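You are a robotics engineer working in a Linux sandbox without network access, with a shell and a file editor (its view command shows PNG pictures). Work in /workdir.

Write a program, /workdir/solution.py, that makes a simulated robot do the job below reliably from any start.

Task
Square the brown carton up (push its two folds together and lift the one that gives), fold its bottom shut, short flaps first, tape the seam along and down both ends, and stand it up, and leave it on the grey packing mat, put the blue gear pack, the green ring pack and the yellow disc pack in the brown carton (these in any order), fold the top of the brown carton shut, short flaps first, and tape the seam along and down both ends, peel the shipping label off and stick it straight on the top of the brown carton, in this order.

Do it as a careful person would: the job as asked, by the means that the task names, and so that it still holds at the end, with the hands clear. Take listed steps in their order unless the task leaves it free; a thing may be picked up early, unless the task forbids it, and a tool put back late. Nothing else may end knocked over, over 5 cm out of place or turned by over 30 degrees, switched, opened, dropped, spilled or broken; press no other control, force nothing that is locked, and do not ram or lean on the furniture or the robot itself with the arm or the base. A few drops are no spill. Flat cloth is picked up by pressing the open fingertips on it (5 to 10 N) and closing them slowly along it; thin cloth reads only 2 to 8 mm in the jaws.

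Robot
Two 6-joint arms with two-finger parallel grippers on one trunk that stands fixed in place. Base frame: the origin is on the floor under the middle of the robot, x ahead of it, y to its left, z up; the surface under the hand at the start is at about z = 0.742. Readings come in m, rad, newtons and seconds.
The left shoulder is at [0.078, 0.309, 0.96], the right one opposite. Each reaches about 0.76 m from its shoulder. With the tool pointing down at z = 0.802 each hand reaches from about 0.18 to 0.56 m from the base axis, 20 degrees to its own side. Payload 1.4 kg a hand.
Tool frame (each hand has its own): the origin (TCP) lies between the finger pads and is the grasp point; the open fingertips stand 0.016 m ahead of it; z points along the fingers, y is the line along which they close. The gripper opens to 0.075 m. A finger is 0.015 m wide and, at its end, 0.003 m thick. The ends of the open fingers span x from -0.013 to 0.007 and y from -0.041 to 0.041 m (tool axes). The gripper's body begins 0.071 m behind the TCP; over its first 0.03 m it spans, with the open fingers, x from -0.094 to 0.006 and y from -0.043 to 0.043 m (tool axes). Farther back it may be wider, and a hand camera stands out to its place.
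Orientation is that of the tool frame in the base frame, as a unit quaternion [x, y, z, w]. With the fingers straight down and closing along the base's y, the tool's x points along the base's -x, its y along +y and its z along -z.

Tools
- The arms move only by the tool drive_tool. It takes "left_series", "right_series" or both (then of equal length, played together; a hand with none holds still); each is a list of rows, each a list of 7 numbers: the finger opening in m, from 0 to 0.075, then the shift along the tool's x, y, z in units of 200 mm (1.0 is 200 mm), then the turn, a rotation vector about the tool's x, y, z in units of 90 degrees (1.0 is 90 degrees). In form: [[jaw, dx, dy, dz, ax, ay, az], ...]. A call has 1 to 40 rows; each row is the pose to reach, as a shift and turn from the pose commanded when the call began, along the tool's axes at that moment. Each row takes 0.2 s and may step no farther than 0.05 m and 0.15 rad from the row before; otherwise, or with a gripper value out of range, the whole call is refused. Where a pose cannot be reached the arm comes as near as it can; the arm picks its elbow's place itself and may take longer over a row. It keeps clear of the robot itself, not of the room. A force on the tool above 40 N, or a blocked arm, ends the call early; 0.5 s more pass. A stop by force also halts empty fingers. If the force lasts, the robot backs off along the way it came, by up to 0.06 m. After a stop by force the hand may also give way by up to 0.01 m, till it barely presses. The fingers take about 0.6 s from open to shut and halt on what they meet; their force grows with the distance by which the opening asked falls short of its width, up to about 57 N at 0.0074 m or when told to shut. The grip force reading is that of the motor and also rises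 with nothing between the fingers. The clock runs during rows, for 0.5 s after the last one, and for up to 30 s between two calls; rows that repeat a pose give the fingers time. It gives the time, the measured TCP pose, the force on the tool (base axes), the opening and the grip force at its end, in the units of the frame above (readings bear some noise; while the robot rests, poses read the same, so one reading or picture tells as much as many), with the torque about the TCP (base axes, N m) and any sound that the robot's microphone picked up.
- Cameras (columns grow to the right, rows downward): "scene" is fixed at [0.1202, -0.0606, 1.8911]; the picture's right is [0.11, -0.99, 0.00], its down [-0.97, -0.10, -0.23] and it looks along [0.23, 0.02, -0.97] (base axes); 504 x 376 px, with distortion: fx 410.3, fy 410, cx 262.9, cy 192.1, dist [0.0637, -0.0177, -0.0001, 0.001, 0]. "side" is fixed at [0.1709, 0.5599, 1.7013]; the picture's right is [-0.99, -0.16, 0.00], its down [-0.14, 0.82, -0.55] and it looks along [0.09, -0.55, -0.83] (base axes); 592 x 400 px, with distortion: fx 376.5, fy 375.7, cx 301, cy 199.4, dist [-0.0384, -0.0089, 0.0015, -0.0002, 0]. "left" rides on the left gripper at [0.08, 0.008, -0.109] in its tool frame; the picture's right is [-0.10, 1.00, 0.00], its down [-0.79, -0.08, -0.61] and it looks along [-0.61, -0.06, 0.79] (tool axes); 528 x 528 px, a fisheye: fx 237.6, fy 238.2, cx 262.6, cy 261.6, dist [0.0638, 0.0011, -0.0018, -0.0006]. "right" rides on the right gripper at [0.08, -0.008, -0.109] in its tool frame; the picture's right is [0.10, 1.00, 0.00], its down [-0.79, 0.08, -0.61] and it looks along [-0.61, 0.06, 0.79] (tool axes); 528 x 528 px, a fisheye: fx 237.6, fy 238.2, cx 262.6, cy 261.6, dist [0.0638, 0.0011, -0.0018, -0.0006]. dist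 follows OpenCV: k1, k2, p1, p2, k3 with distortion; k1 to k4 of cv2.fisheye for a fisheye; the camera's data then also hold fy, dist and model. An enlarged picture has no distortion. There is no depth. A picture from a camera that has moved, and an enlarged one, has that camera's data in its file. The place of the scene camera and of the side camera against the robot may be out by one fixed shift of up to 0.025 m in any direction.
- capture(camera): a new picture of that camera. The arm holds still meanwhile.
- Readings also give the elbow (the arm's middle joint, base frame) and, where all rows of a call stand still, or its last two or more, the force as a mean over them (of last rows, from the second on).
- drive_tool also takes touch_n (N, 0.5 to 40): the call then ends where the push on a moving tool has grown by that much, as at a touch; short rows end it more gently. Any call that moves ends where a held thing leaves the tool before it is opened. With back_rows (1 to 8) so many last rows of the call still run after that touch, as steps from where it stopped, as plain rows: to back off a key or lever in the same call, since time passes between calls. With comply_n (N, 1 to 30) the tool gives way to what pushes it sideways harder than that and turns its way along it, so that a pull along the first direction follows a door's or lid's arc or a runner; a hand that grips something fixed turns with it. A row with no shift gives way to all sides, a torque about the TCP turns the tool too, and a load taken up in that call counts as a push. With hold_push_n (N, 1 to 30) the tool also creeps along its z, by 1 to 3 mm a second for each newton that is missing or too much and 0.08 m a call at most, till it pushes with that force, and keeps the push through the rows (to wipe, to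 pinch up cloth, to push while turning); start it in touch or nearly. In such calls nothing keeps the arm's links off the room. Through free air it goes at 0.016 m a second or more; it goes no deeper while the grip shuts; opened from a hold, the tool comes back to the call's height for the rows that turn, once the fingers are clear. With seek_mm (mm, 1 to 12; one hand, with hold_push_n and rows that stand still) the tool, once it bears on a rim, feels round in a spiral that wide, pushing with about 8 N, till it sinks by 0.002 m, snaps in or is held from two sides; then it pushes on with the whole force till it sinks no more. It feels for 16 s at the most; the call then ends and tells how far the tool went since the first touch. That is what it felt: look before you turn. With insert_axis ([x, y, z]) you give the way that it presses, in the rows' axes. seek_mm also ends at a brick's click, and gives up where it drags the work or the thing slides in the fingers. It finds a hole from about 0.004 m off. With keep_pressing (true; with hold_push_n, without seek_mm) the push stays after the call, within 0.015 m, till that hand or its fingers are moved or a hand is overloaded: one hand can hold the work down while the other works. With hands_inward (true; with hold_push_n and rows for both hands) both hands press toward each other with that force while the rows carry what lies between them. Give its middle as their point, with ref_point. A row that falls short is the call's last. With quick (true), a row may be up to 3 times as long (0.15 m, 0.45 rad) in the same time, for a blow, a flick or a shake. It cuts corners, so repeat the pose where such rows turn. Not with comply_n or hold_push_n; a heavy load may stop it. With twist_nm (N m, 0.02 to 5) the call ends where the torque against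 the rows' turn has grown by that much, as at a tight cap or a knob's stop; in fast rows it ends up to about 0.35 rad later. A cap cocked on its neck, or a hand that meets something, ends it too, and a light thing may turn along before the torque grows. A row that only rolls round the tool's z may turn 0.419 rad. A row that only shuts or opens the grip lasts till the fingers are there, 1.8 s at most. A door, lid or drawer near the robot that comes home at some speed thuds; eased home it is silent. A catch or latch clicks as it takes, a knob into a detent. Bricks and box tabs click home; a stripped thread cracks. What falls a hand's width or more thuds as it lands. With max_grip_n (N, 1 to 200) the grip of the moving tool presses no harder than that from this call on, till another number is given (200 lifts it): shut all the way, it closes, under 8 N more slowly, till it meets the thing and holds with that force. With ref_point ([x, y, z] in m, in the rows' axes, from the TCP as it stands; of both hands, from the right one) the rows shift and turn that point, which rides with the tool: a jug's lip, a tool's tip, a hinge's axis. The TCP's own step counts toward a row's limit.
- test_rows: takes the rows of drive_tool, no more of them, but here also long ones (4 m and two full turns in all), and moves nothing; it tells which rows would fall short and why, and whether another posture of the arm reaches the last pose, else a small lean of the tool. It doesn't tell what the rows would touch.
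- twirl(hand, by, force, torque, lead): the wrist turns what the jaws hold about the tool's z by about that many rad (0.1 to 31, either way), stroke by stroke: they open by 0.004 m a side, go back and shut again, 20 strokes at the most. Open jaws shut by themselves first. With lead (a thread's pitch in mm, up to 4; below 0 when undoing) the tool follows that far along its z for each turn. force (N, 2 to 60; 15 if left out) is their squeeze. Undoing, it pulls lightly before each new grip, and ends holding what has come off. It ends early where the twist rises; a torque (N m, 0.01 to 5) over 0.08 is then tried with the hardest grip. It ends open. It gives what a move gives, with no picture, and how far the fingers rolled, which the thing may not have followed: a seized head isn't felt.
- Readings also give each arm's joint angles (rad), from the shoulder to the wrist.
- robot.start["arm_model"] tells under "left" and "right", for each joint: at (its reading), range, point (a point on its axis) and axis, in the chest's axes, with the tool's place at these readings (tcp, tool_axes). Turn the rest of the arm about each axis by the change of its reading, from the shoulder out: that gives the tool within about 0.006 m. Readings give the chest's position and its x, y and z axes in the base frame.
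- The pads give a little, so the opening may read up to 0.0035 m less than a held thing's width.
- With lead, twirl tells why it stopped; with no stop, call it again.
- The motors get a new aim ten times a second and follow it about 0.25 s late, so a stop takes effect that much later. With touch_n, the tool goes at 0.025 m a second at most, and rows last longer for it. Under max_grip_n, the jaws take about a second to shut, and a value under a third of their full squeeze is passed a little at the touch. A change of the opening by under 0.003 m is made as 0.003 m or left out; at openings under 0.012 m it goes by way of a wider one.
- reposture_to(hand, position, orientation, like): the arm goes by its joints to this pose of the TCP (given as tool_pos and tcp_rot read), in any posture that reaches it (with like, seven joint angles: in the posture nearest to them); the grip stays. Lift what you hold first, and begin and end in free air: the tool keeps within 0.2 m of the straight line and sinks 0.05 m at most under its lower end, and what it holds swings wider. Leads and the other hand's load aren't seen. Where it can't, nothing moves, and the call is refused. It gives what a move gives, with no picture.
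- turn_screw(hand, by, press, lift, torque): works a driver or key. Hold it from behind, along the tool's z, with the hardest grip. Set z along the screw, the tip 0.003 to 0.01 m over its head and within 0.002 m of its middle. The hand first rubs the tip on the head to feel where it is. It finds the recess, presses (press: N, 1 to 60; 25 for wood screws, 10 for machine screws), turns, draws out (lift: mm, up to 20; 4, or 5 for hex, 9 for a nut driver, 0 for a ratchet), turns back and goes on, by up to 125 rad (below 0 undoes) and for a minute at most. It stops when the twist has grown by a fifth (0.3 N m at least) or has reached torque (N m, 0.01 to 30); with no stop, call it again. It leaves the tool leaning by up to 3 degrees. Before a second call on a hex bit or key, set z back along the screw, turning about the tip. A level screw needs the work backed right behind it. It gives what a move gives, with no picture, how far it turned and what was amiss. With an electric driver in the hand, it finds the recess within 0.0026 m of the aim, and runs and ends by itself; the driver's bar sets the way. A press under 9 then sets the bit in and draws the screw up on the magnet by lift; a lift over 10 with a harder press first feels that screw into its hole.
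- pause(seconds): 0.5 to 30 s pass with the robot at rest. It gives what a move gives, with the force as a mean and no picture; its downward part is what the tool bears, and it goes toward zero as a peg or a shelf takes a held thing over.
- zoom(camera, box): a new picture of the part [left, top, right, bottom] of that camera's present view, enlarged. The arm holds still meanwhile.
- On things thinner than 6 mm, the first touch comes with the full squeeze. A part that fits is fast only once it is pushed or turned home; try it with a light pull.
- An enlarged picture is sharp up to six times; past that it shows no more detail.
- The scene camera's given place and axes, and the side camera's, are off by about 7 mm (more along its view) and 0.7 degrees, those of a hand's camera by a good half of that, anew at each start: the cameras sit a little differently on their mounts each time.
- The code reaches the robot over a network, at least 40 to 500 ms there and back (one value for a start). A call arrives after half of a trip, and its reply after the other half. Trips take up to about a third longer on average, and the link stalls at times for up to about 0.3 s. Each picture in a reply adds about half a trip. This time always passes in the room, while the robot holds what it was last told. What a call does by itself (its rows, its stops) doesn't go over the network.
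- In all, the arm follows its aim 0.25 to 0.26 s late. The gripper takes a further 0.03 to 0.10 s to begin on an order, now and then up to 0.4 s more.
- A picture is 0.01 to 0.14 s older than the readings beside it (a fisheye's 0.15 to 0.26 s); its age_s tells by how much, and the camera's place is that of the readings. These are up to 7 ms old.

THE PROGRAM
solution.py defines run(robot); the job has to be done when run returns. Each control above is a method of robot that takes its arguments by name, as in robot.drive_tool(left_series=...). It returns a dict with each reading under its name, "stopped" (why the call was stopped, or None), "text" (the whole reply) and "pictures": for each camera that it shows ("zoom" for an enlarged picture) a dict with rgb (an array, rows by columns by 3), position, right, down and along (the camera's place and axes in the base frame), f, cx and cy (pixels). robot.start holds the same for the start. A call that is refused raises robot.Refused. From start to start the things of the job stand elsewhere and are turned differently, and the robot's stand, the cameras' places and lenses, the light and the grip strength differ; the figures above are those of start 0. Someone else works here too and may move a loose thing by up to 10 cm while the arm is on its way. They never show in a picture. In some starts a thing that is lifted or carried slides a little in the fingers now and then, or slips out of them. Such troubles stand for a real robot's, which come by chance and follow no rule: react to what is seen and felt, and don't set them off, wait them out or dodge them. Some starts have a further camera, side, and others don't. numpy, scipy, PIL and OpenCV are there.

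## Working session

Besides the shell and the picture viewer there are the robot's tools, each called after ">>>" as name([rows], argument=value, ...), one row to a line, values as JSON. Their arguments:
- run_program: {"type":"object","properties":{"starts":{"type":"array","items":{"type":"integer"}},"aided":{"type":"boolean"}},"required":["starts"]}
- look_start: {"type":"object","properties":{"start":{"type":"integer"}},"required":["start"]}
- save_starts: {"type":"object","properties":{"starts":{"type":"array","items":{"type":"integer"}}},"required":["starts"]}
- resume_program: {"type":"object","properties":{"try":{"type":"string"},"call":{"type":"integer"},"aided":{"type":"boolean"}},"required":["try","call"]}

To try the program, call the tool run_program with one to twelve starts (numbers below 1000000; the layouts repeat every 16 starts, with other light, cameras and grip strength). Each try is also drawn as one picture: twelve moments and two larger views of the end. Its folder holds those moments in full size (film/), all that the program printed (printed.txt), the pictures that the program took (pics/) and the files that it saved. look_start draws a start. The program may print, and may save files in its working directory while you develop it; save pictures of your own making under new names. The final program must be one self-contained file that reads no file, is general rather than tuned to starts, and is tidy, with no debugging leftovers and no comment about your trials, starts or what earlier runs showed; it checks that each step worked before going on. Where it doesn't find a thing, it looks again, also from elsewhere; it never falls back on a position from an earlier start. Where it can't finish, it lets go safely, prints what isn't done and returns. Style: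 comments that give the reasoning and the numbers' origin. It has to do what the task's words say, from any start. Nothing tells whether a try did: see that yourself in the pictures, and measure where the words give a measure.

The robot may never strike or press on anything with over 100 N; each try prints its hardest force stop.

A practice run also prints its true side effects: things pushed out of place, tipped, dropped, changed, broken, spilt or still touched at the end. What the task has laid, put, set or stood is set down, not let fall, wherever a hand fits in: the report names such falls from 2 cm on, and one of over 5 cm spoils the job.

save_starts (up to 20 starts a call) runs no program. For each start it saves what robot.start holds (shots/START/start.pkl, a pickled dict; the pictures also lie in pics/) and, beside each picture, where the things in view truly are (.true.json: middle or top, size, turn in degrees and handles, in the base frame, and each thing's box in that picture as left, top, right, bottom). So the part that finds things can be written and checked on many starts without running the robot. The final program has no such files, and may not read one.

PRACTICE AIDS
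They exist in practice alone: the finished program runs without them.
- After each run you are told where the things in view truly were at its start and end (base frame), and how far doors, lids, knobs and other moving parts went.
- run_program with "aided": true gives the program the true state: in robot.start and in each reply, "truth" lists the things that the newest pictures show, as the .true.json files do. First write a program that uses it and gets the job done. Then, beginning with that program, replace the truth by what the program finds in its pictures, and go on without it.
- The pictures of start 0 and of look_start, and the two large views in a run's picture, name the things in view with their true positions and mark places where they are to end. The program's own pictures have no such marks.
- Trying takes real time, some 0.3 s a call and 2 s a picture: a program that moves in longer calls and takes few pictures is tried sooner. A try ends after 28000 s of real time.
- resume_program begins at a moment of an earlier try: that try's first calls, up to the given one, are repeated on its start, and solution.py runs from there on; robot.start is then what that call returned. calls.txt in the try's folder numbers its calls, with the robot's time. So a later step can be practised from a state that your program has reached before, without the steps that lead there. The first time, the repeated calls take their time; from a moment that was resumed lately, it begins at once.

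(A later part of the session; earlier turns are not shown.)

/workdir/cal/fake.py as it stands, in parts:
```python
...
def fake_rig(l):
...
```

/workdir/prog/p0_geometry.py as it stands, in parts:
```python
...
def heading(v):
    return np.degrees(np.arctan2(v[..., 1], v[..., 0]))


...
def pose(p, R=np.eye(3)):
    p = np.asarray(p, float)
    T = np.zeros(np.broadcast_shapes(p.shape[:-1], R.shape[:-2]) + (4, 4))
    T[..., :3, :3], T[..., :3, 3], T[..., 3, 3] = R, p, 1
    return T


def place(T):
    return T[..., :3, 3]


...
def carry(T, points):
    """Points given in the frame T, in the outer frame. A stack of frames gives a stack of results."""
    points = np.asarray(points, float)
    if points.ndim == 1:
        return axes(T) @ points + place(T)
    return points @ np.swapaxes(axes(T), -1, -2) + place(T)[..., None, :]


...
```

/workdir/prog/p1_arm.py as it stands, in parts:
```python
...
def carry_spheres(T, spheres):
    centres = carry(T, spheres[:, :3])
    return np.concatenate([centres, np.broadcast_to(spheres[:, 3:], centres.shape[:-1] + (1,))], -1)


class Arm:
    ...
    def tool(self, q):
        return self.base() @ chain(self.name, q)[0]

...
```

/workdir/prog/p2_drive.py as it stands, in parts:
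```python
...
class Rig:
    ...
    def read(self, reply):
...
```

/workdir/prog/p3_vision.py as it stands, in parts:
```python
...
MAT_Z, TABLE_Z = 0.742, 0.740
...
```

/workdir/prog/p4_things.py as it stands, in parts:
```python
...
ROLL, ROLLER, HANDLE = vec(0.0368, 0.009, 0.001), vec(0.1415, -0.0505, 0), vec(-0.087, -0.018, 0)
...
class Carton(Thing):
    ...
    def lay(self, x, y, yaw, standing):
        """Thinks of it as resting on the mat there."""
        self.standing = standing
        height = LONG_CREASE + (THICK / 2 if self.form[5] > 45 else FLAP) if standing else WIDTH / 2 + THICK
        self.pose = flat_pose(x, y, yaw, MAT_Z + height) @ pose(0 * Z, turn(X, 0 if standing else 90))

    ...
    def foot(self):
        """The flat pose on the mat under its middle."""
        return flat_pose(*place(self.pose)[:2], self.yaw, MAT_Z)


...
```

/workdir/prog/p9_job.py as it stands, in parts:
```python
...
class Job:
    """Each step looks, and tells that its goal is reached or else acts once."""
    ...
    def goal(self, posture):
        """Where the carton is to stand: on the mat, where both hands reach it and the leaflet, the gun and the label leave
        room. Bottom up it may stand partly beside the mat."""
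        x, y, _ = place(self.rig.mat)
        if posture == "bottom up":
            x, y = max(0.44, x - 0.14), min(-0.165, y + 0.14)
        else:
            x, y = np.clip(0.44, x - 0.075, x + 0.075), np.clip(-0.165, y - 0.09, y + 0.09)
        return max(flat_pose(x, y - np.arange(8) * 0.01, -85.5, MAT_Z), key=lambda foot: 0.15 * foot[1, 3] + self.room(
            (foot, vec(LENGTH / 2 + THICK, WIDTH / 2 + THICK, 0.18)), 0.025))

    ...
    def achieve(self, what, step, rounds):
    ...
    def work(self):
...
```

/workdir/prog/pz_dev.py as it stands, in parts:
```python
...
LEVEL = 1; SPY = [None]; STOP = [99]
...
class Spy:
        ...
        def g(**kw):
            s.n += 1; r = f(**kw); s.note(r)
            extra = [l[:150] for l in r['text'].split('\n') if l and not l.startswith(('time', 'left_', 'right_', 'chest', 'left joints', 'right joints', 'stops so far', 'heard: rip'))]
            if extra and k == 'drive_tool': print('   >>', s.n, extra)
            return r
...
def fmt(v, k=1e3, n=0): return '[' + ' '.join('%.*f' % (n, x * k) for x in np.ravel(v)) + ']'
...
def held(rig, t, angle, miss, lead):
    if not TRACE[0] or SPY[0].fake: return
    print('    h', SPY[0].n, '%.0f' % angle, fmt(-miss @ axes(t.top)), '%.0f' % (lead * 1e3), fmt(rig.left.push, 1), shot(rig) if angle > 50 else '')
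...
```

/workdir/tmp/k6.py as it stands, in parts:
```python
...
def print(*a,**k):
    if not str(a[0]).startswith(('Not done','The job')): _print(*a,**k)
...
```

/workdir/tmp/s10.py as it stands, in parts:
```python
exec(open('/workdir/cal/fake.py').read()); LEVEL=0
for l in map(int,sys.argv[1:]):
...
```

```bash
cd /workdir && sed -n 95,312p prog/p1_arm.py; cat cal/fake.py | cut -c1-250
```

```text
    rail = [beads((-0.002, y, -0.08), (-0.086, y, -0.08), 4, 0.012) for y in (-0.033, 0, 0.033)]
    return np.vstack([finger, finger * vec(1, -1, 1, 1), *rail,
                      beads((-0.044, 0, -0.115), (-0.044, 0, -0.175), 3, 0.033),
                      beads((0, 0, -0.12), (0.06, 0, -0.115), 4, 0.009), np.r_[camera_place(name), 0.018]])


HAND_SPHERES = len(hand_spheres("left", 0))
ARM_SPHERES = HAND_SPHERES + 13     # with those of the links; those of a load follow


def leading(R, direction):
    """The corner of the shut fingertips that lies foremost in a direction, in the tool's frame."""
    corners = np.array([(x, y, TIP[2]) for x in (-0.008, 0.005) for y in (-0.003, 0.003)])
    return corners[np.argmax((np.asarray(direction)[..., None, :] @ R @ corners.T)[..., 0, :], -1)]


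def gripping(R, direction):
    """Whether the shut fingertips hold on card when they press that way. They do with their outer side, and
    slide with their end or their narrow edges."""
    return np.abs(R[..., 1] @ direction) > 0.68


def rise_of(R, points):
    """How far points of the tool lie above the lowest corner of its shut fingertips."""
    return (R @ (points - leading(R, -Z))[..., None])[..., 2, 0]


def carry_spheres(T, spheres):
    centres = carry(T, spheres[:, :3])
    return np.concatenate([centres, np.broadcast_to(spheres[:, 3:], centres.shape[:-1] + (1,))], -1)


class Arm:
    """One arm: what it reads, what it was told, and the model that links both to where the hand truly is."""

    def __init__(self, name):
        self.name = name
        self.error, self.error_cov = ERROR_MEAN, np.diag(ERROR_SD ** 2)
        self.reading = self.q = self.gap = self.force = None
        self.command = None                     # the pose that the robot was last told, as it reads poses
        self.aim = None                         # the true pose that was meant by it
        self.in_step = False                    # False after a stop, when the command is only roughly known
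        self.idle = False                       # True while it only stands where its last task has left it
        self.jaw = OPEN
        self.tints = []                         # the colour cast of its camera, picture by picture
        self.lean = np.zeros(6)                 # -1..1: on which side of its dead band each joint trails
        self.push, self.point = np.zeros(3), TIP    # the force that the tool is to exert, and where
        self.held, self.load = None, np.eye(4)      # the thing that it carries, and its pose in the tool's frame
        self.most_turn = 0.255                      # by which a push may turn its command off its pose (rad)
        self.source = None                          # where that thing lay, and the opening with which it was taken

    @property
    def weight(self):
        return 9.81 * self.held.mass if self.held else 0

    def base(self, error=None):
        error = self.error if error is None else error
        return nudged(pose(ARM_BASE[self.name]), error[6:12]) @ pose(-ARM_BASE[self.name])

    def set_error(self, error):
        """With a new model, the standing command means another pose."""
        meant = self.joints(self.aim)[0] - self.error[:6]
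        self.error, self.aim = error, self.pose_at(meant, error)

    def torques(self, q, push):
        """Joint torques from the arm's own weight (link masses estimated), and from the load and the push."""
        T, joint_axes, pivots = chain(self.name, q)

        def of(point, force, joints=6):
            return (np.cross(point - pivots, force) * joint_axes).sum(1) * (np.arange(6) < joints)

        links = [((pivots[j] + pivots[j + 1]) / 2, mass, j + 1) for j, mass in ((1, 1.2), (2, 0.9), (3, 0.45))]
        links += [(pivots[4], 0.35, 5), (carry(T, (-0.035, 0, -0.1)), 0.75, 6)]
        own = sum(of(centre, -9.81 * mass * Z, joints) for centre, mass, joints in links)
        return own, of(place(T @ self.load), -self.weight * Z) + of(carry(T, self.point), -push)

    def link_angles(self):
        """The links' angles by the readings, but for the joint offsets."""
        return self.q - PLAY * self.lean + GIVE * sum(self.torques(self.q, self.push))

    def pose_at(self, link_angles, error):
        return self.base(error) @ chain(self.name, link_angles + error[:6])[0]

    @property
    def pose(self):
        return self.pose_at(self.link_angles(), self.error)

    def where(self):
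        return carry(self.pose, self.point)

    def lag(self):
        return carry(self.aim, self.point) - self.where()

    def joints(self, T):
        """True joint angles for true tool poses, and the room (rad) that is left to the nearest limit."""
        q, slack = solve(self.name, inverse(self.base()) @ T)
        read = q - self.error[:6]
        return q, np.minimum(np.minimum(read - JOINT_LOW, JOINT_HIGH - read).min(-1), slack)

    def tool(self, q):
        return self.base() @ chain(self.name, q)[0]

    def spheres(self, q, gap=None):
        """The arm, the hand and its load as spheres, for true joint angles."""
        T, joint_axes, pivots = chain(self.name, q)
        shoulder, elbow, upper, lower = (pivots[..., j, :] for j in (1, 2, 3, 4))
        out = -MIRROR[self.name] * joint_axes[..., 4, :]
        along = unit(upper - elbow)
        raised = elbow + 0.058 * unit(np.cross(along, joint_axes[..., 1, :])) + 0.014 * along
        # Round the elbow, the radii are those by which the robot keeps its arms apart (probed with test_rows).
        rows = [(lower + out * 0.04, lower + out * 0.075, (0.034, 0.034)), (upper, upper + out * 0.06, (0.036, 0.036)),
                (raised, upper, (0.04, 0.064, 0.042, 0.038, 0.038, 0.038)),
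                ((shoulder + elbow) / 2, elbow, (0.046, 0.051, 0.059))]
        links = np.stack([np.concatenate([a + (b - a) * k / (len(radii) - 1), 0 * a[..., :1] + radius], -1)
                          for a, b, radii in rows for k, radius in enumerate(radii)], -2)
        hand = carry_spheres(T, hand_spheres(self.name, self.jaw if gap is None else gap))
        load = [carry_spheres(T @ self.load, self.held.spheres)] if self.held else []
        spheres = np.concatenate([hand, links, *load], -2)
        spheres[..., :3] = spheres[..., :3] @ axes(self.base()).T + place(self.base())
        return spheres

    def body(self):
        return self.spheres(self.joints(self.aim)[0])

    def bearable(self, push, most=20):
        """The push, cut down to `most` N and to what the soft wrist bears. With its command turned about 0.27 rad off
        its pose, the robot takes the arm for blocked."""
        q = self.joints(self.aim)[0]
        pushes = np.outer(np.linspace(1, 0.3, 15), push * min(1, most / (norm(push) + 1e-9)))
        turns = [norm(self.torques(q, push)[1] / STIFFNESS @ chain(self.name, q)[1]) for push in pushes]
        return next((push for push, turned in zip(pushes, turns) if turned < self.most_turn), pushes[-1])

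    def command_for(self, q, push, before):
        """The command that brings the links to q with the tool exerting `push`: it leads the joints by their
        dead band, on the side toward which they go, and by their load over their stiffness."""
        self.lean = np.clip(self.lean + (q - before) / 0.002, -1, 1)
        own, load = self.torques(q, push)
        motor = q - self.error[:6] + PLAY * self.lean - GIVE * (own + load)
        band = DEAD_BAND + DEAD_BAND_PER_LOAD * np.abs(own + load)
        told = np.clip(motor + band * self.lean - DROOP * own - load / STIFFNESS, JOINT_LOW + 0.01, JOINT_HIGH - 0.01)
        told[2] = max(told[2], 0.3)     # short of the stretched arm, which the robot calls out of reach
        return chain(self.name, told)[0]


# ---------------------------------------------------------------------------------------------------------
# Keeping clear. Obstacles are boxes (pose, half sizes), by name.
# ---------------------------------------------------------------------------------------------------------
def box_gaps(spheres, box):
    frame, half = box
    outside = np.abs((spheres[..., :3] - place(frame)) @ axes(frame)) - half
    return norm(np.maximum(outside, 0)) + np.minimum(outside.max(-1), 0) - spheres[..., 3]


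def sphere_gap(spheres, others):
    """Least gap between each set of spheres of a stack and one other set."""
    a, b = spheres[..., :3], others[:, :3]
    squares = (a * a).sum(-1)[..., None] + (b * b).sum(-1) - 2 * a @ b.T
    return (np.sqrt(np.maximum(squares, 0)) - spheres[..., 3:] - others[:, 3]).min((-1, -2))


def own_gap(spheres):
    """Least gap between a hand and its own upper arm and base, with the radii that test_rows asks for."""
    middle, elbow = spheres[..., ARM_SPHERES - 3, :3], spheres[..., ARM_SPHERES - 1, :3]
    shoulder = 2 * middle - elbow
    own = np.stack([shoulder - 0.1 * Z, shoulder - 0.05 * Z, shoulder, (shoulder + middle) / 2, middle], -2)
    hand = spheres[..., :HAND_SPHERES:3, None, :]
    return (norm(hand[..., :3] - own[..., None, :, :]) - hand[..., 3] - 0.06).min((-1, -2))


def gaps(spheres, boxes, other_arm):
    """Least gap to each box, to the other arm and to the arm's own base."""
    return np.stack([box_gaps(spheres, box).min(-1) for box in boxes]
                    + [sphere_gap(spheres, other_arm), own_gap(spheres)], -1)


def plan_path(arm, goal, boxes, other_arm, margin):
    """A joint path to `goal` by two trees that grow toward each other (RRT-connect), then cut short. It
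    keeps the margin from everything that its two ends keep it from."""
    start = arm.joints(arm.aim)[0]
    rng = np.random.default_rng(0)
    weight = vec(0.5, 0.45, 0.35, 0.25, 0.2, 0.12)      # about how far the hand moves per rad of each joint
    at_ends = gaps(arm.spheres(np.array([start, goal])), boxes, other_arm)

    def free(a, b):
        q = np.linspace(a, b, int(norm((b - a) * weight) / 0.012) + 2)
        # Near an end that lies closer to something, the margin shrinks to what that end has.
        eased = [gap - 0.003 + 0.15 * norm((q - end) * weight)[:, None] for gap, end in zip(at_ends, (start, goal))]
        return (gaps(arm.spheres(q), boxes, other_arm) >= np.minimum(margin, np.minimum(*eased))).all()

    def branch(tree, node):
        return branch(tree, node[1]) + [node[0]] if node else []

    if free(start, goal):
        return [start, goal]
    low = np.maximum(np.minimum(start, goal) - 0.7, JOINT_LOW + arm.error[:6] + vec(0, 0, 0.4, 0.1, 0.1, 0.1))
    high = np.minimum(np.maximum(start, goal) + 0.7, JOINT_HIGH + arm.error[:6] - 0.1)
    trees = [[(start, None)], [(goal, None)]]
    for count in range(3000):
        tree, facing = trees[count % 2], trees[1 - count % 2]
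        target = rng.uniform(low, high)
        near = min(tree, key=lambda node: norm((node[0] - target) * weight))
        new = near[0] + (target - near[0]) * min(1, rng.uniform(0.03, 0.25) / norm((target - near[0]) * weight))
        if free(near[0], new):
            tree.append((new, near))
            meet = min(facing, key=lambda node: norm((node[0] - new) * weight))
            if free(new, meet[0]):
                path = (branch(tree, tree[-1]) + branch(facing, meet)[::-1])[::1 - 2 * (count % 2)]
                break
    else:
        raise Mishap(f"the {arm.name} hand finds no free way")
    for _ in range(25):
        i, j = np.sort(rng.integers(0, len(path) - 1, 2))
        a, b = (path[k] + (path[k + 1] - path[k]) * rng.random() for k in (i, j))
        if i < j and free(a, b):
            path = path[:i + 1] + [a, b] + path[j + 1:]
    return path


"""kinematic stand-in for the robot, to test reach and free ways on all layouts"""
exec(open('/workdir/cal/replay.py').read())
import json
def load_truth(s):
    T={}
    for f in glob.glob('/workdir/shots/%d/pics/*.true.json'%s):
        d=json.load(open(f))
        for t in (d if isinstance(d,list) else d.get('things',d)): T[t['name']]=t
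    return T
class Kin:
    class Refused(Exception): pass
    def __init__(s,truth):
        s.T={h:pose((.27,-MIRROR[h]*.47,1.03),attitude(-MIRROR[h]*30,15)) for h in MIRROR}; s.gap={h:.075 for h in MIRROR}; s.start=s.reply(); s.start['truth']=list(truth.values()); s.held=.003
    def reply(s):
        r=dict(text='heard: rip',stopped=None,time=0)
        for h in MIRROR: r.update({h+'_tool_pos':place(s.T[h]),h+'_tcp_rot':Rotation.from_matrix(axes(s.T[h])).as_quat(),h+'_finger_gap':s.gap[h],h+'_ft_force':[0,0,0]})
        return r
    def drive_tool(s,**kw):
        for h in MIRROR:
            if h+'_series' in kw: r=np.array(kw[h+'_series'][-1]); s.T[h]=s.T[h]@pose(r[1:4]*.2,from_rotvec(r[4:]*math.pi/2)); s.gap[h]=max(r[0],s.held)
        return s.reply()
    def reposture_to(s,**kw): return s.reply()
def fake_rig(l):
    T=load_truth(l); spy=Spy(Kin(T)); spy.fake=1; rig=Rig(spy); rig.mat=flat_pose(*MATS[l],0,MAT_Z)
    rig.boxes['leaflet']=rig.mat@pose((0.39,-0.09,0.07),turn(Y,36)),vec(.11,.3,.2)
    for a in rig.arms: a.command_for=lambda q,push,before,a=a: chain(a.name,q)[0]; a.link_angles=lambda a=a:a.q; a.error=a.error*0
    rig.lose_step(rig.arms)
    c=Carton(); t=T['brown carton inside']; p=carry(tpose(t,np.eye(4),'top'),vec(.075,.045,0)); c.lay(p[0],p[1],t['yaw'],False)
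    gun=new_gun(); gun.pose=flat_pose(MATS[l][0]-.016,MATS[l][1]-.341,10,.769); fe=new_feeder(); fe.pose=tpose(T['shipping label'],np.eye(4))@pose(-LABEL_PLACE)
    ps=[new_pack(k) for k in PACK_SIZES]
    for p,n in zip(ps,('blue gear pack','green ring pack','yellow disc pack')): p.pose=tpose(T[n],np.eye(4))
    rig.things=[c,gun,fe]+ps; gun.share=1
    return rig
def take_view(rig,arm):
    class V: frame=arm.aim@pose(camera_place(arm.name)); mount=np.eye(4)
    return V
def _fit(self,*a,**k): self.share=1; return 1
Thing.fit=_fit
Carton.scan=lambda *a:None

_pick_up=pick_up
def pick_up(rig,arm,thing,grip,opening,width,*a,**k):
    rig.robot.r.held=width; _pick_up(rig,arm,thing,grip,opening,width,*a,**k); rig.robot.r.held=.003
Carton.merit=lambda s,v:1

_ls=[0]
def label_shows(rig,c): _ls[0]+=1; return _ls[0]%2==0
def take_view(rig,arm):
    class V: frame=arm.aim@pose(camera_place(arm.name)); mount=np.eye(4)
    return V
_take_view=take_view
def take_view(rig,arm):
    v=_take_view(rig,arm); v.log=0; v.project=lambda p:p; v.sample=lambda l,p:p; v.tint=lambda p:p; return v
def strip_seen(rig,carton,view,contrast,way): contrast[:]=1; print('   strip',fmt(way,1,2))
```

```bash
cd /workdir && grep -n -iE "slip|left the tool|no longer|leaves" runs/10[0-6]_start*/log.txt | grep -v "recover" | cut -c1-230 | head -40
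```

```text
runs/102_start34/log.txt:31:Trouble with the step 'fold the right bottom flap': the carton is no longer where it was.
runs/102_start34/log.txt:86:   >> 408 ['stopped in row 22 (right hand): the held thing left the tool; the commanded pose is now the measured one']
runs/102_start34/log.txt:87:Trouble with the step 'lay the gun aside': a move was cut short (stopped in row 22 (right hand): the held thing left the tool; the commanded pose is now the measured one).
runs/102_start39/log.txt:174:   >> 586 ['stopped in row 6 (left hand): the held thing left the tool; the commanded pose is now the measured one']
runs/102_start39/log.txt:175:Trouble with the step 'put the blue pack in': a move was cut short (stopped in row 6 (left hand): the held thing left the tool; the commanded pose is now the measured one).
runs/102_start39/log.txt:268:   >> 825 ['stopped in row 6 (right hand): the held thing left the tool; the commanded pose is now the measured one']
runs/102_start39/log.txt:269:Trouble with the step 'tape the top': a move was cut short (stopped in row 6 (right hand): the held thing left the tool; the commanded pose is now the measured one).
runs/102_start39/log.txt:288:   >> 898 ['stopped in row 7 (left hand): the held thing left the tool; the commanded pose is now the measured one']
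runs/102_start39/log.txt:298:   >> 938 ['stopped in row 6 (left hand): the held thing left the tool; the commanded pose is now the measured one']
runs/102_start39/log.txt:299:Trouble with the step 'tape the top': a move was cut short (stopped in row 6 (left hand): the held thing left the tool; the commanded pose is now the measured one).
runs/102_start39/log.txt:308:   >> 982 ['stopped in row 5 (left hand): the held thing left the tool; the commanded pose is now the measured one']
runs/102_start39/log.txt:309:Trouble with the step 'tape the top': a move was cut short (stopped in row 5 (left hand): the held thing left the tool; the commanded pose is now the measured one).
runs/102_start39/log.txt:329:   >> 1045 ['stopped in row 7 (left hand): the held thing left the tool; the commanded pose is now the measured one']
runs/102_start39/log.txt:350:   >> 1106 ['stopped in row 5 (left hand): the held thing left the tool; the commanded pose is now the measured one']
runs/102_start39/log.txt:371:   >> 1169 ['stopped in row 5 (left hand): the held thing left the tool; the commanded pose is now the measured one']
runs/102_start39/log.txt:382:   >> 1208 ['stopped in row 6 (left hand): the held thing left the tool; the commanded pose is now the measured one']
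runs/102_start39/log.txt:383:Trouble with the step 'tape the top': a move was cut short (stopped in row 6 (left hand): the held thing left the tool; the commanded pose is now the measured one).
runs/102_start39/log.txt:391:   >> 1248 ['stopped in row 5 (left hand): the held thing left the tool; the commanded pose is now the measured one']
runs/102_start39/log.txt:392:Trouble with the step 'tape the top': a move was cut short (stopped in row 5 (left hand): the held thing left the tool; the commanded pose is now the measured one).
runs/104_start21/log.txt:86:   >> 292 ['stopped in row 1 (left hand): the held thing left the tool; the commanded pose is now the measured one']
runs/104_start21/log.txt:87:Trouble with the step 'tape the bottom': a move was cut short (stopped in row 1 (left hand): the held thing left the tool; the commanded pose is now the measured one).
runs/104_start25/log.txt:91:   >> 292 ['stopped in row 21 (right hand): the held thing left the tool; the commanded pose is now the measured one']
runs/104_start25/log.txt:92:Trouble with the step 'tape the bottom': a move was cut short (stopped in row 21 (right hand): the held thing left the tool; the commanded pose is now the measured one).
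runs/104_start31/log.txt:61:Trouble with the step 'fold the back bottom flap': the carton is no longer where it was.
runs/104_start31/log.txt:157:   >> 421 ['heard: thud', 'stopped in row 4 (right hand): the held thing left the tool; the commanded pose is now the measured one']
runs/104_start31/log.txt:158:Trouble with the step 'tape the bottom': a move was cut short (stopped in row 4 (right hand): the held thing left the tool; the commanded pose is now the measured one).
runs/104_start39/log.txt:107:   >> 337 ['stopped in row 7 (left hand): the held thing left the tool; the commanded pose is now the measured one']
runs/104_start39/log.txt:134:   >> 402 ['stopped in row 6 (left hand): the held thing left the tool; the commanded pose is now the measured one']
runs/104_start40/log.txt:97:   >> 267 ['stopped in row 7 (left hand): the held thing left the tool; the commanded pose is now the measured one']
runs/104_start40/log.txt:150:   >> 423 ['stopped in row 2 (left hand): the held thing left the tool; the commanded pose is now the measured one']
runs/104_start40/log.txt:151:Trouble with the step 'tape the bottom': a move was cut short (stopped in row 2 (left hand): the held thing left the tool; the commanded pose is now the measured one).
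runs/104_start40/log.txt:179:   >> 489 ['stopped in row 7 (left hand): the held thing left the tool; the commanded pose is now the measured one']
runs/104_start46/log.txt:69:Trouble with the step 'fold the back bottom flap': the carton is no longer where it was.
runs/104_start46/log.txt:160:   >> 389 ['stopped in row 6 (right hand): the held thing left the tool; the commanded pose is now the measured one']
runs/104_start46/log.txt:161:Trouble with the step 'tape the bottom': a move was cut short (stopped in row 6 (right hand): the held thing left the tool; the commanded pose is now the measured one).
runs/104_start46/log.txt:322:   >> 738 ['stopped in row 37 (right hand): the held thing left the tool; the commanded pose is now the measured one']
runs/104_start46/log.txt:323:Trouble with the step 'tape the bottom': a move was cut short (stopped in row 37 (right hand): the held thing left the tool; the commanded pose is now the measured one).
runs/105_start50/log.txt:125:   >> 309 ['stopped in row 8 (right hand): the held thing left the tool; the commanded pose is now the measured one']
runs/105_start50/log.txt:126:Trouble with the step 'tape the bottom': a move was cut short (stopped in row 8 (right hand): the held thing left the tool; the commanded pose is now the measured one).
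runs/105_start51/log.txt:179:Trouble with the step 'put the blue pack in': the blue pack is no longer where it was.
```

```bash
cd /workdir && for d in runs/105_*; do echo "== $d"; grep -E "^Trouble|^Not done|^END|^The job" $d/log.txt | cut -c1-170 | sed 's/Trouble with the step //; s/; the commanded pose is now the measured one//' | head -9; done; grep -c "right hand): the held" runs/10[2-5]_*/log.txt | tr '\n' ' ' | sed 's/runs\///g; s/\/log.txt//g'
```

```text
== runs/105_start50
'tape the bottom': a move was cut short (out of reach).
'tape the bottom': a move was cut short (stopped in row 8 (right hand): the held thing left the tool).
'tape the bottom': the right hand has no room to move the gun.
'tape the bottom': the gun is not to be seen.
'tape the bottom': the gun is not to be seen.
'tape the bottom': the gun is not to be seen.
'tape the bottom': the gun is not to be seen.
END troubles
END real 1273 cpu 73
== runs/105_start51
'put the blue pack in': the blue pack is no longer where it was.
The job is done.
END real 2684 cpu 62
== runs/105_start52
The job is done.
END real 2498 cpu 59
== runs/105_start53
'fold the right bottom flap': the carton is no longer where it was.
'put the blue pack in': the right hand has no room to put the blue pack in.
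'stick the label on': the feeder is no longer where it was.
The job is done.
END real 2395 cpu 77
== runs/105_start54
'tape the bottom': a move was cut short (out of reach).
The job is done.
END real 2526 cpu 73
== runs/105_start55
'tape the top': a move was cut short (stopped in row 3 (left hand): the arm was blocked (hand on something outside); the commanded pose is now the m
'tape the top': a move was cut short (stopped in row 3 (left hand): the arm was blocked (hand on something outside); the commanded pose is now the m
'tape the top': a move was cut short (stopped in row 3 (left hand): the arm was blocked (hand on something outside); the commanded pose is now the m
'tape the top': a move was cut short (stopped in row 3 (left hand): the arm was blocked (hand on something outside); the commanded pose is now the m
'tape the top': a move was cut short (stopped in row 3 (left hand): the arm was blocked (hand on something outside); the commanded pose is now the m
'tape the top': a move was cut short (stopped in row 3 (left hand): the arm was blocked (hand on something outside); the commanded pose is now the m
'tape the top': a move was cut short (stopped in row 3 (left hand): the arm was blocked (hand on something outside); the commanded pose is now the m
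END troubles
END real 3060 cpu 76
== runs/105_start58
The job is done.
END real 2249 cpu 64
== runs/105_start59
'put the green pack in': the green pack is no longer where it was.
The job is done.
END real 2297 cpu 75
== runs/105_start60
'tape the top': a move was cut short (out of reach).
'tape the top': a move was cut short (stopped in row 35 (right hand): the held thing left the tool).
'put the gun back': the right hand has no room to move the gun.
'put the gun back': the right hand has no room to move the gun.
'put the gun back': the right hand has no room to move the gun.
'put the gun back': the right hand has no room to move the gun.
'put the gun back': the right hand has no room to move the gun.
END troubles
END real 2046 cpu 72
== runs/105_start61
'put the blue pack in': a move was cut short (stopped in row 9 (right hand): the held thing left the tool; the commanded pose is now the measured on
'put the yellow pack in': a move was cut short (stopped in row 6 (right hand): the held thing left the tool; the commanded pose is now the measured 
The job is done.
END real 2292 cpu 65
== runs/105_start62
'tape the bottom': a move was cut short (stopped in row 5 (right hand): the held thing left the tool).
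'tape the top': the right hand has no room to move the gun.
'tape the top': the right hand has no room to move the gun.
'tape the top': the right hand has no room to move the gun.
'tape the top': the right hand has no room to move the gun.
'tape the top': the right hand has no room to move the gun.
'tape the top': the right hand has no room to move the gun.
END troubles
END real 1917 cpu 85
== runs/105_start63
'tape the top': the tape doesn't take.
'stick the label on': the feeder is no longer where it was.
'stick the label on': the right hand has no room to peel the label.
'stick the label on': the right hand has no room to peel the label.
'stick the label on': the right hand has no room to peel the label.
Not done: stick the label on; leave the carton on the mat
END real 2614 cpu 88
102_start16:0 102_start17:0 102_start20:0 102_start21:0 102_start22:0 102_start34:2 102_start39:2 102_start40:0 102_start43:0 102_start46:0 103_start46:0 104_start16:0 104_start20:0 104_start21:0 104_start22:0 104_start25:2 104_start31:2 104_start33:0 104_start34:0 104_start39:0 104_start40:0 104_start43:0 104_start46:4 105_start50:2 105_start51:0 105_start52:0 105_start53:0 105_start54:0 105_start55:0 105_start58:0 105_start59:0 105_start60:2 105_start61:4 105_start62:2 105_start63:0 
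```

```bash
cd /workdir && sed -n 1,200p prog/p8_fill.py
```

```text
# ---------------------------------------------------------------------------------------------------------
# The packs. The hand fits into the carton only straight down, lengthwise and within 0.009 m of its middle, and
# the short top flaps need both ends free. So the first long pack is pushed aside, the second one takes its
# place, and the small one goes on top of that.
# ---------------------------------------------------------------------------------------------------------
FLOOR = 0.007               # over the mat: two layers of flaps
PACK_OPENING, PACK_SQUEEZE = 0.066, 35
OVER_FLAPS = MAT_Z + 0.235  # a height of the TCP at which a held pack clears the open flaps


def pack_grip(pack, tilt=0, along=0):
    """In the pack's frame: the fingers close across its width and reach 0.014 m down its sides."""
    return holding(np.multiply.outer(along, X) + Z * (pack.halves[0, 2] - 0.014), attitude(0, tilt))


def alike(pack, share):
    """One of the poses in which the pack would lie just as it does, for a share from 0 to 1."""
    count = 2 if pack.halves[0, 0] > 1.2 * pack.halves[0, 1] else 4
    return pack.pose @ pose(0 * Z, turn(Z, np.floor(share * count) * 360 / count))


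def way_down(tools, lean):
    """From over the open flaps down to poses of the right hand. So high up, its wrist may have to lean outward."""
    outward = unit((place(tools) - ARM_BASE["right"]) * (1, 1, 0))
    tops = np.concatenate([(OVER_FLAPS - place(tools)[..., 2:]) * Z, np.cross(outward, Z) * np.radians(lean)[..., None]], -1)
    return np.stack([nudged(tools, tops * np.repeat(shares, 3)) for shares in ((1, 1), (0.65, 0.25), (0.3, 0), (0, 0))], -3)


def brushed(carton):
    """The carton's boxes, for a wrist that may brush the edges of the long flaps, which give."""
    return carton.posed(front=carton.angle("front") - 3, back=carton.angle("back") - 3).boxes()


def descend(rig, arm, top, bottom):
    """Goes down into the carton bit by bit, and up again if the wrist lands on the edge of a flap."""
    rig.settle(arm, top, 0.002, step=0.015)
    for T in blend(top, bottom, np.linspace(0, 1, 5)[1:, None]):
        rig.move({arm: T}, step=0.012, least=2)
        if arm.lag()[2] < -0.012:
            rig.move({arm: top})
            raise Mishap("the wrist has met a flap")


def inside(carton, pack):
    """Where the pack lies in the carton (along, across, up), or None if it isn't in there."""
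    at = carry(inverse(carton.foot), place(pack.pose))
    return at if (np.abs(at) < (LENGTH / 2, WIDTH / 2, 2 * SHORT_CREASE)).all() else None


def take_pack(rig, arm, pack, like, grip):
    pack.pose = like
    pick_up(rig, arm, pack, like @ grip, PACK_OPENING, 2 * pack.halves[0, 1], PACK_SQUEEZE)


def upright_grips(rig, pack, poses):
    """How well the right hand could take the pack from straight above at each of these poses."""
    grips = poses @ pack_grip(pack)
    return np.minimum(*(rig.freedom(rig.right, T, PACK_OPENING, but=[pack.name], beside=FAR_AWAY)
                        for T in (grips, poised(grips))))


def free_spots(rig, pack):
    """Poses on the table, the freest first: all of them, and those at which the right hand takes the pack upright."""
    near = max(0.25, rig.mat[0, 3] - 0.18)      # the table ends 0.23 m before the mat's middle
    spots = flat_pose(*np.mgrid[near:near + 0.17:0.02, -0.08:0.24:0.02, 0:360:22.5].reshape(3, -1), pack.rest_z)
    gap = np.min([box_gaps(carry_spheres(spots, pack.spheres), box).min(1) for box in rig.obstacles([pack.name, "table"])], 0)
    spots = spots[np.argsort(-gap)][:max((gap > 0.025).sum(), 1)]
    return spots, spots[upright_grips(rig, pack, spots) > 0.6]


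def bring_pack(rig, pack, spots):
    """A leaning hand reaches farther. It brings the pack to one of the spots."""
    def make(share, tilt, along, rank, way_round):
        likes, grips = alike(pack, share), pack_grip(pack, tilt, along * (pack.halves[0, 0] - 0.016))
        goals = spots[(rank * len(spots)).astype(int)] @ flat_pose(0, 0, 180 * (way_round > 0), 0)
        way = np.stack([likes @ grips, goals @ grips], 1)
        return np.concatenate([way, poised(way)], 1), likes, goals, grips

    arm, (_, like, goal, grip) = first_of(lambda arm: (arm, rig.plan(
        arm, f"bring the {pack.name}", make, [(0, 1), (-35, 10, 60), (-1, 0, 1), (0, 0, 0.999), (-1, 1)],
        dict.fromkeys(range(4), {}), gap=PACK_OPENING, but=[pack.name], beside=FAR_AWAY)), rig.arms)
    rig.park(rig.other(arm))
    take_pack(rig, arm, pack, like, grip)
    rig.travel(arm, hovering(goal, 0.04) @ inverse(arm.load))
    set_down(rig, arm, goal, PACK_OPENING)


def lower_pack(rig, carton, across, floor):
    """Takes the held pack down through the middle of the opening, then over to `across`, and sets it down."""
    arm, pack = rig.right, rig.right.held
    opening = 2 * pack.halves[0, 1] + 0.007
    packs = [thing.name for thing in rig.things if thing.name.endswith("pack")]
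    above = 0.005 * (floor == FLOOR)        # any deeper, the wrist would land on the edge of the front flap

    def make(way_round, along, middle, lean):
        # A pack that has sunk or tipped in the fingers touches down with its lowest corner.
        below = carry(arm.load, pack.halves[0] * list(itertools.product((-1, 1), repeat=3)))[:, 2].max()
        puts = pose(np.c_[along, middle, 0 * along + floor + below], attitude(180 * (way_round > 0), 0))
        return way_down(carton.foot @ hovering(puts, 0.014), lean), carton.foot @ shifted(puts, np.outer(across - middle, Y))

    def plan():
        return rig.plan(arm, f"put the {pack.name} in", make, [(-1, 1), (-0.012, 0, 0.012), (-0.01, 0, 0.01), (0, 0, 30)],
                        dict.fromkeys(range(4), {}), gap=opening, but=["carton", *packs], touched=brushed(carton),
                        beside=FAR_AWAY)

    rig.travel(arm, plan()[0][0])
    see_held(rig, arm)
    confirm(rig, arm, carton)
    way, put = plan()
    arm.point = TIP
    rig.travel(arm, way[0])
    descend(rig, arm, way[1], blend(*way[2:], 0.6))
    rig.move({arm: hovering(put, 0.025)}, step=0.012)
    watch(rig, arm)  #dev
    set_down(rig, arm, put @ arm.load, opening, above)
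    rig.move({arm: way[1::-1]}, step=0.02)


def look_inside(rig, carton, pack):
    """Looks from straight above, past the open flaps, and corrects the poses of the carton and of the pack."""
    arm = rig.right

    def make(azimuth, tilt, roll, height):
        tools = holding(carry(carton.foot, np.outer(height, Z)), attitude(azimuth, tilt, roll), camera_place(arm.name))
        return [only(in_sight(arm, tools, carton.corners()[:32]) > 0.95, tools[:, None])]

    tools, = rig.plan(arm, "look into the carton", make, [(-180, 180), (0, 15, 45), (-180, 180), (0.3, 0.34, 0.4)], {0: {}})
    rig.travel(arm, tools[0])
    view, before = take_view(rig, arm), carton.pose
    carton.fit([view], np.r_[on_table(0.01, 4), np.full(9, 2)], reaches=(14, 10, 7, 5, 3))
    report(rig, carton, [view], (before, 0))  #dev
    pack.pose = carton.pose @ inverse(before) @ pack.pose
    old = pack.pose  #dev
    shift, yaw = (0.008, 8) if pack.share else (0.03, 45)       # one that has fallen in may lie anyhow
    pack.fit([view], np.r_[shift, shift, 0.003, np.radians([2, 2, yaw])], (1000, 300, 300))
    report(rig, pack, [view], (old, 0))  #dev


def push_aside(rig, carton, pack, side):
    """The shut fingertips go down beside the pack and push it to a long wall."""
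    arm, (along, across, up) = rig.right, inside(carton, pack)
    behind, last = side * across - pack.halves[0, 1], WIDTH / 2 - 2 * pack.halves[0, 1]
    # 0.01 m above their end, where they meet the pack's edge, the fingers are 0.009 m thick on either side.
    track = np.array([(np.clip(along, -0.006, 0.006), side * b, up + pack.halves[0, 2] + z) for b, z in (
        (behind - 0.016, 0.01), (behind - 0.016, -0.01), (behind - 0.009, -0.01), (last - 0.009, -0.01), (last - 0.018, 0.01))])

    def make(way_round, first, second, lean):
        leans = side * (np.outer(first, (1, 1, 1, 0, 0)) + np.outer(second, (0, 0, 0, 1, 1)))
        way = carton.foot @ holding(track, turn(X, leans) @ attitude(180 * (way_round > 0), 0)[:, None])
        return [np.concatenate([way_down(way[:, 0], lean), way[:, 1:-1], way_down(way[:, -1], lean)[:, ::-1]], 1)]

    way, = rig.plan(arm, f"push the {pack.name} aside", make, [(-1, 1), (-20, -5, 5), (-5, 0, 15), (0, 0, 30)],
                    dict.fromkeys((0, 1, 2, 4, 6, 9, 10), {}), 0.05, gap=0, but=["carton", pack.name],
                    touched=brushed(carton), beside=FAR_AWAY)
    arm.point = TIP
    rig.travel(arm, way[0], 0)
    descend(rig, arm, way[1], way[3])
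    rig.settle(arm, way[3], 0.002)
    rig.move({arm: way[4:6]}, step=0.005)
    rig.move({arm: way[6]}, {arm: FRICTION * 9.81 * pack.mass * side * carton.pose[:3, 1]}, step=0.004, rest=3)
    watch(rig, arm)  #dev
    rig.move({arm: way[7:]}, {arm: np.zeros((4, 3))}, step=0.02, least=2)
    pack.pose = shifted(pack.pose, side * (last - behind) * carton.pose[:3, 1])


# ---------------------------------------------------------------------------------------------------------
# The label. The leaflet shows it square to the seam, between the seam and a long edge.
# ---------------------------------------------------------------------------------------------------------
class Labelling:
    """The plan to pinch the label where it sticks out of the feeder, peel it off and lay it on the carton. It clings
    to the lower finger, so the other hand's fingertip holds it down while that finger draws back."""

    def __init__(self, rig, arm, feeder, carton):
        self.rig, self.arm, self.helper, self.feeder, self.carton = rig, arm, rig.other(arm), feeder, carton
        label = feeder.pose @ pose(LABEL_PLACE)

        def make(along, azimuth, tilt, side, across, way_round):
            pinches, roll = np.outer(along, X) - 0.012 * Y, 90 * np.sign(side)
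            peel = label @ holding(pinches, attitude(90 + azimuth, tilt, roll))
            spots = carton.pose @ flat_pose(0, np.sign(across) * 0.036, np.sign(way_round) * 90, LONG_CREASE + THICK / 2)
            # The label curls a little toward the fingers, so these land 0.005 m nearer to its middle.
            lay = spots @ holding(pinches + vec(0, 0.005, 0.003), attitude(90 + azimuth, 55, roll))
            return np.stack([peel @ pose(-0.04 * Z), peel, shifted(peel, 0.03 * Z - 0.01 * label[:3, 1]),
                             shifted(peel, 0.08 * Z - 0.03 * label[:3, 1]), hovering(lay, 0.04), lay], 1), spots

        self.way, self.spot = rig.plan(
            arm, "peel the label", make, [(-0.02, 0, 0.02), (-75, 0, 75), (45, 60, 80), (-1, 1), (-1, 1), (-1, 1)],
            {0: {}, 1: {"touched": feeder.boxes()[:1], "but": ["feeder"]}, 3: {}, 4: {},
             5: {"gap": 0, "touched": carton.boxes(), "but": ["carton"], "tip": 0.05}}, gap=0.02, beside=FAR_AWAY)

    def peel(self):
        rig, arm = self.rig, self.arm
        arm.point = TIP
        rig.park(self.helper)
        rig.travel(arm, self.way[0], 0.02)
        way = confirm(rig, arm, self.feeder) @ self.way[:4]
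        rig.settle(arm, way[1], step=0.01)
        rig.set_jaw(arm, 0, max_grip_n=200)
```

```bash
cd /workdir && cat > tmp/k10.py <<'E'
# gun carrying paths: k10.py first layouts
exec(open('/workdir/cal/fake.py').read()); LEVEL=0; first=int(sys.argv[1])
def mark(*a): pass
_pp=plan_path
def plan_path(arm,goal,*a,**k):
    path=_pp(arm,goal,*a,**k)
    if arm.held and arm.held.name=='gun':
        q=np.vstack([np.linspace(a,b,int(np.abs(b-a).max()/.1)+2)[1:] for a,b in zip(path,path[1:])]); G=arm.tool(q)@arm.load; sp=carry_spheres(G,arm.held.spheres); low=(sp[...,2]-sp[...,3]).min(1)-TABLE_Z
        print('  rows',len(q),*(fmt(np.r_[carry(G[k],ROLL)[:2],low[k]]) for k in np.linspace(0,len(q)-1,7).astype(int)),'dq',fmt(q[-1]-path[0],1,1))
    return path
for l in map(int,sys.argv[2:]):
    rig=fake_rig(l); job=Job(rig.robot); job.rig=rig; job.carton,job.gun,job.feeder,b,g,y=rig.things; job.packs=[g,b,y]; job.gun_home=job.gun.pose; c=job.carton
    def put(g): c.lay(*place(g)[:2],heading(g[:3,0]),True)
    job.achieve('room',job.make_room,6); c.form[0]=87; put(job.goal('bottom up')); c.form[1:5]=41,102,41,102
    if first>11:
        c.form[5:]=90,102,90,102; put(job.goal('upright')); c.form[1:5]=41,90,41,90
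        for p,at in zip(job.packs,((0,.048,.027),(0,-.008,.027),(0,-.008,.056))): p.pose=c.foot@pose(at); job.packed[p]=pose(at)
    print(l,MATS[l],fmt(place(c.pose))); job.count=first; STOP[0]=first+1; job.work()
E
python3 tmp/k10.py 9 0 2 4 5 10 12 14 2>&1 | grep -v strip
```

```text
0 (0.385, -0.25) [440 -165 867]
  rows 24 [400 -576 43] [421 -528 71] [429 -472 89] [430 -440 99] [440 -429 108] [455 -425 115] [456 -387 109] dq [0.7 -0.8 0.6 -1.1 -0.3 -1.8]
  rows 31 [422 56 199] [550 -101 215] [582 -298 215] [559 -402 160] [518 -470 98] [462 -522 73] [404 -576 58] dq [-2.2 -0.0 0.8 0.4 -1.3 2.1]
2 (0.385, -0.3) [440 -205 867]
  rows 24 [400 -626 43] [422 -582 72] [432 -524 94] [434 -486 105] [441 -471 112] [458 -464 118] [456 -427 109] dq [0.6 -0.9 0.8 -1.2 -0.4 -1.8]
  rows 34 [431 21 207] [505 0 305] [629 -234 258] [628 -463 218] [544 -608 132] [473 -613 79] [404 -626 58] dq [-2.2 0.3 0.2 0.7 -1.3 2.1]
4 (0.585, -0.25) [445 -165 867]
  rows 9 [579 -575 36] [563 -572 32] [548 -570 29] [517 -564 27] [502 -561 28] [487 -557 30] [457 -552 38] dq [-0.2 0.0 -0.1 0.4 -0.1 -0.9]
  rows 20 [455 -555 44] [468 -517 73] [472 -483 92] [473 -456 109] [472 -438 114] [470 -419 111] [461 -387 109] dq [0.5 -1.3 1.4 -1.5 -0.3 -1.4]
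  rows 26 [435 61 205] [530 -4 165] [600 -126 104] [608 -255 56] [566 -378 32] [506 -478 41] [457 -552 58] dq [-2.0 0.4 -0.0 0.9 -1.3 1.6]
5 (0.535, -0.35) [440 -210 867]
  rows 7 [518 -675 33] [497 -671 31] [477 -667 29] [457 -661 29] [437 -655 31] [419 -648 34] [400 -641 38] dq [-0.2 -0.1 0.2 0.3 -0.1 -0.6]
  rows 24 [413 -661 61] [473 -652 110] [527 -625 171] [510 -545 170] [486 -493 163] [467 -462 129] [456 -432 109] dq [0.6 -1.1 1.2 -1.4 -0.5 -1.5]
  rows 27 [430 16 207] [521 -50 170] [588 -174 113] [596 -325 69] [553 -437 47] [485 -542 49] [400 -641 58] dq [-2.2 0.5 -0.2 0.9 -1.3 1.8]
10 (0.485, -0.15) [440 -165 867]
  rows 9 [485 -472 39] [473 -467 36] [461 -463 34] [436 -453 33] [424 -449 33] [411 -445 34] [387 -437 38] dq [-0.1 -0.0 0.1 0.2 -0.1 -0.9]
  rows 19 [390 -445 46] [406 -435 61] [424 -433 79] [438 -432 98] [452 -434 107] [458 -418 115] [456 -387 109] dq [0.5 -0.8 0.6 -1.2 -0.3 -1.3]
  rows 26 [429 61 207] [508 23 209] [590 -97 166] [618 -232 146] [559 -336 80] [467 -405 50] [387 -437 58] dq [-2.0 -0.1 0.8 0.5 -1.3 1.6]
12 (0.485, -0.25) [440 -165 867]
  rows 9 [485 -572 39] [473 -567 36] [461 -562 34] [436 -553 33] [424 -549 33] [412 -545 34] [387 -537 38] dq [-0.1 0.0 0.0 0.3 -0.1 -0.9]
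  rows 19 [385 -540 44] [405 -509 64] [420 -480 79] [435 -455 97] [443 -438 98] [453 -414 101] [456 -387 109] dq [0.6 -1.1 1.1 -1.4 -0.3 -1.2]
  rows 27 [430 60 206] [510 21 202] [592 -106 142] [588 -293 55] [522 -411 25] [443 -488 34] [387 -537 58] dq [-2.1 0.2 0.3 0.7 -1.3 1.4]
14 (0.385, -0.3) [440 -215 867]
  rows 24 [400 -626 43] [421 -583 72] [431 -527 94] [432 -491 104] [439 -478 111] [457 -473 117] [456 -437 109] dq [0.6 -0.9 0.8 -1.2 -0.5 -1.8]
  rows 38 [433 13 210] [510 35 408] [608 -140 295] [587 -411 202] [514 -526 114] [441 -554 62] [404 -626 58] dq [-2.2 0.3 0.2 0.7 -1.2 2.1]
```

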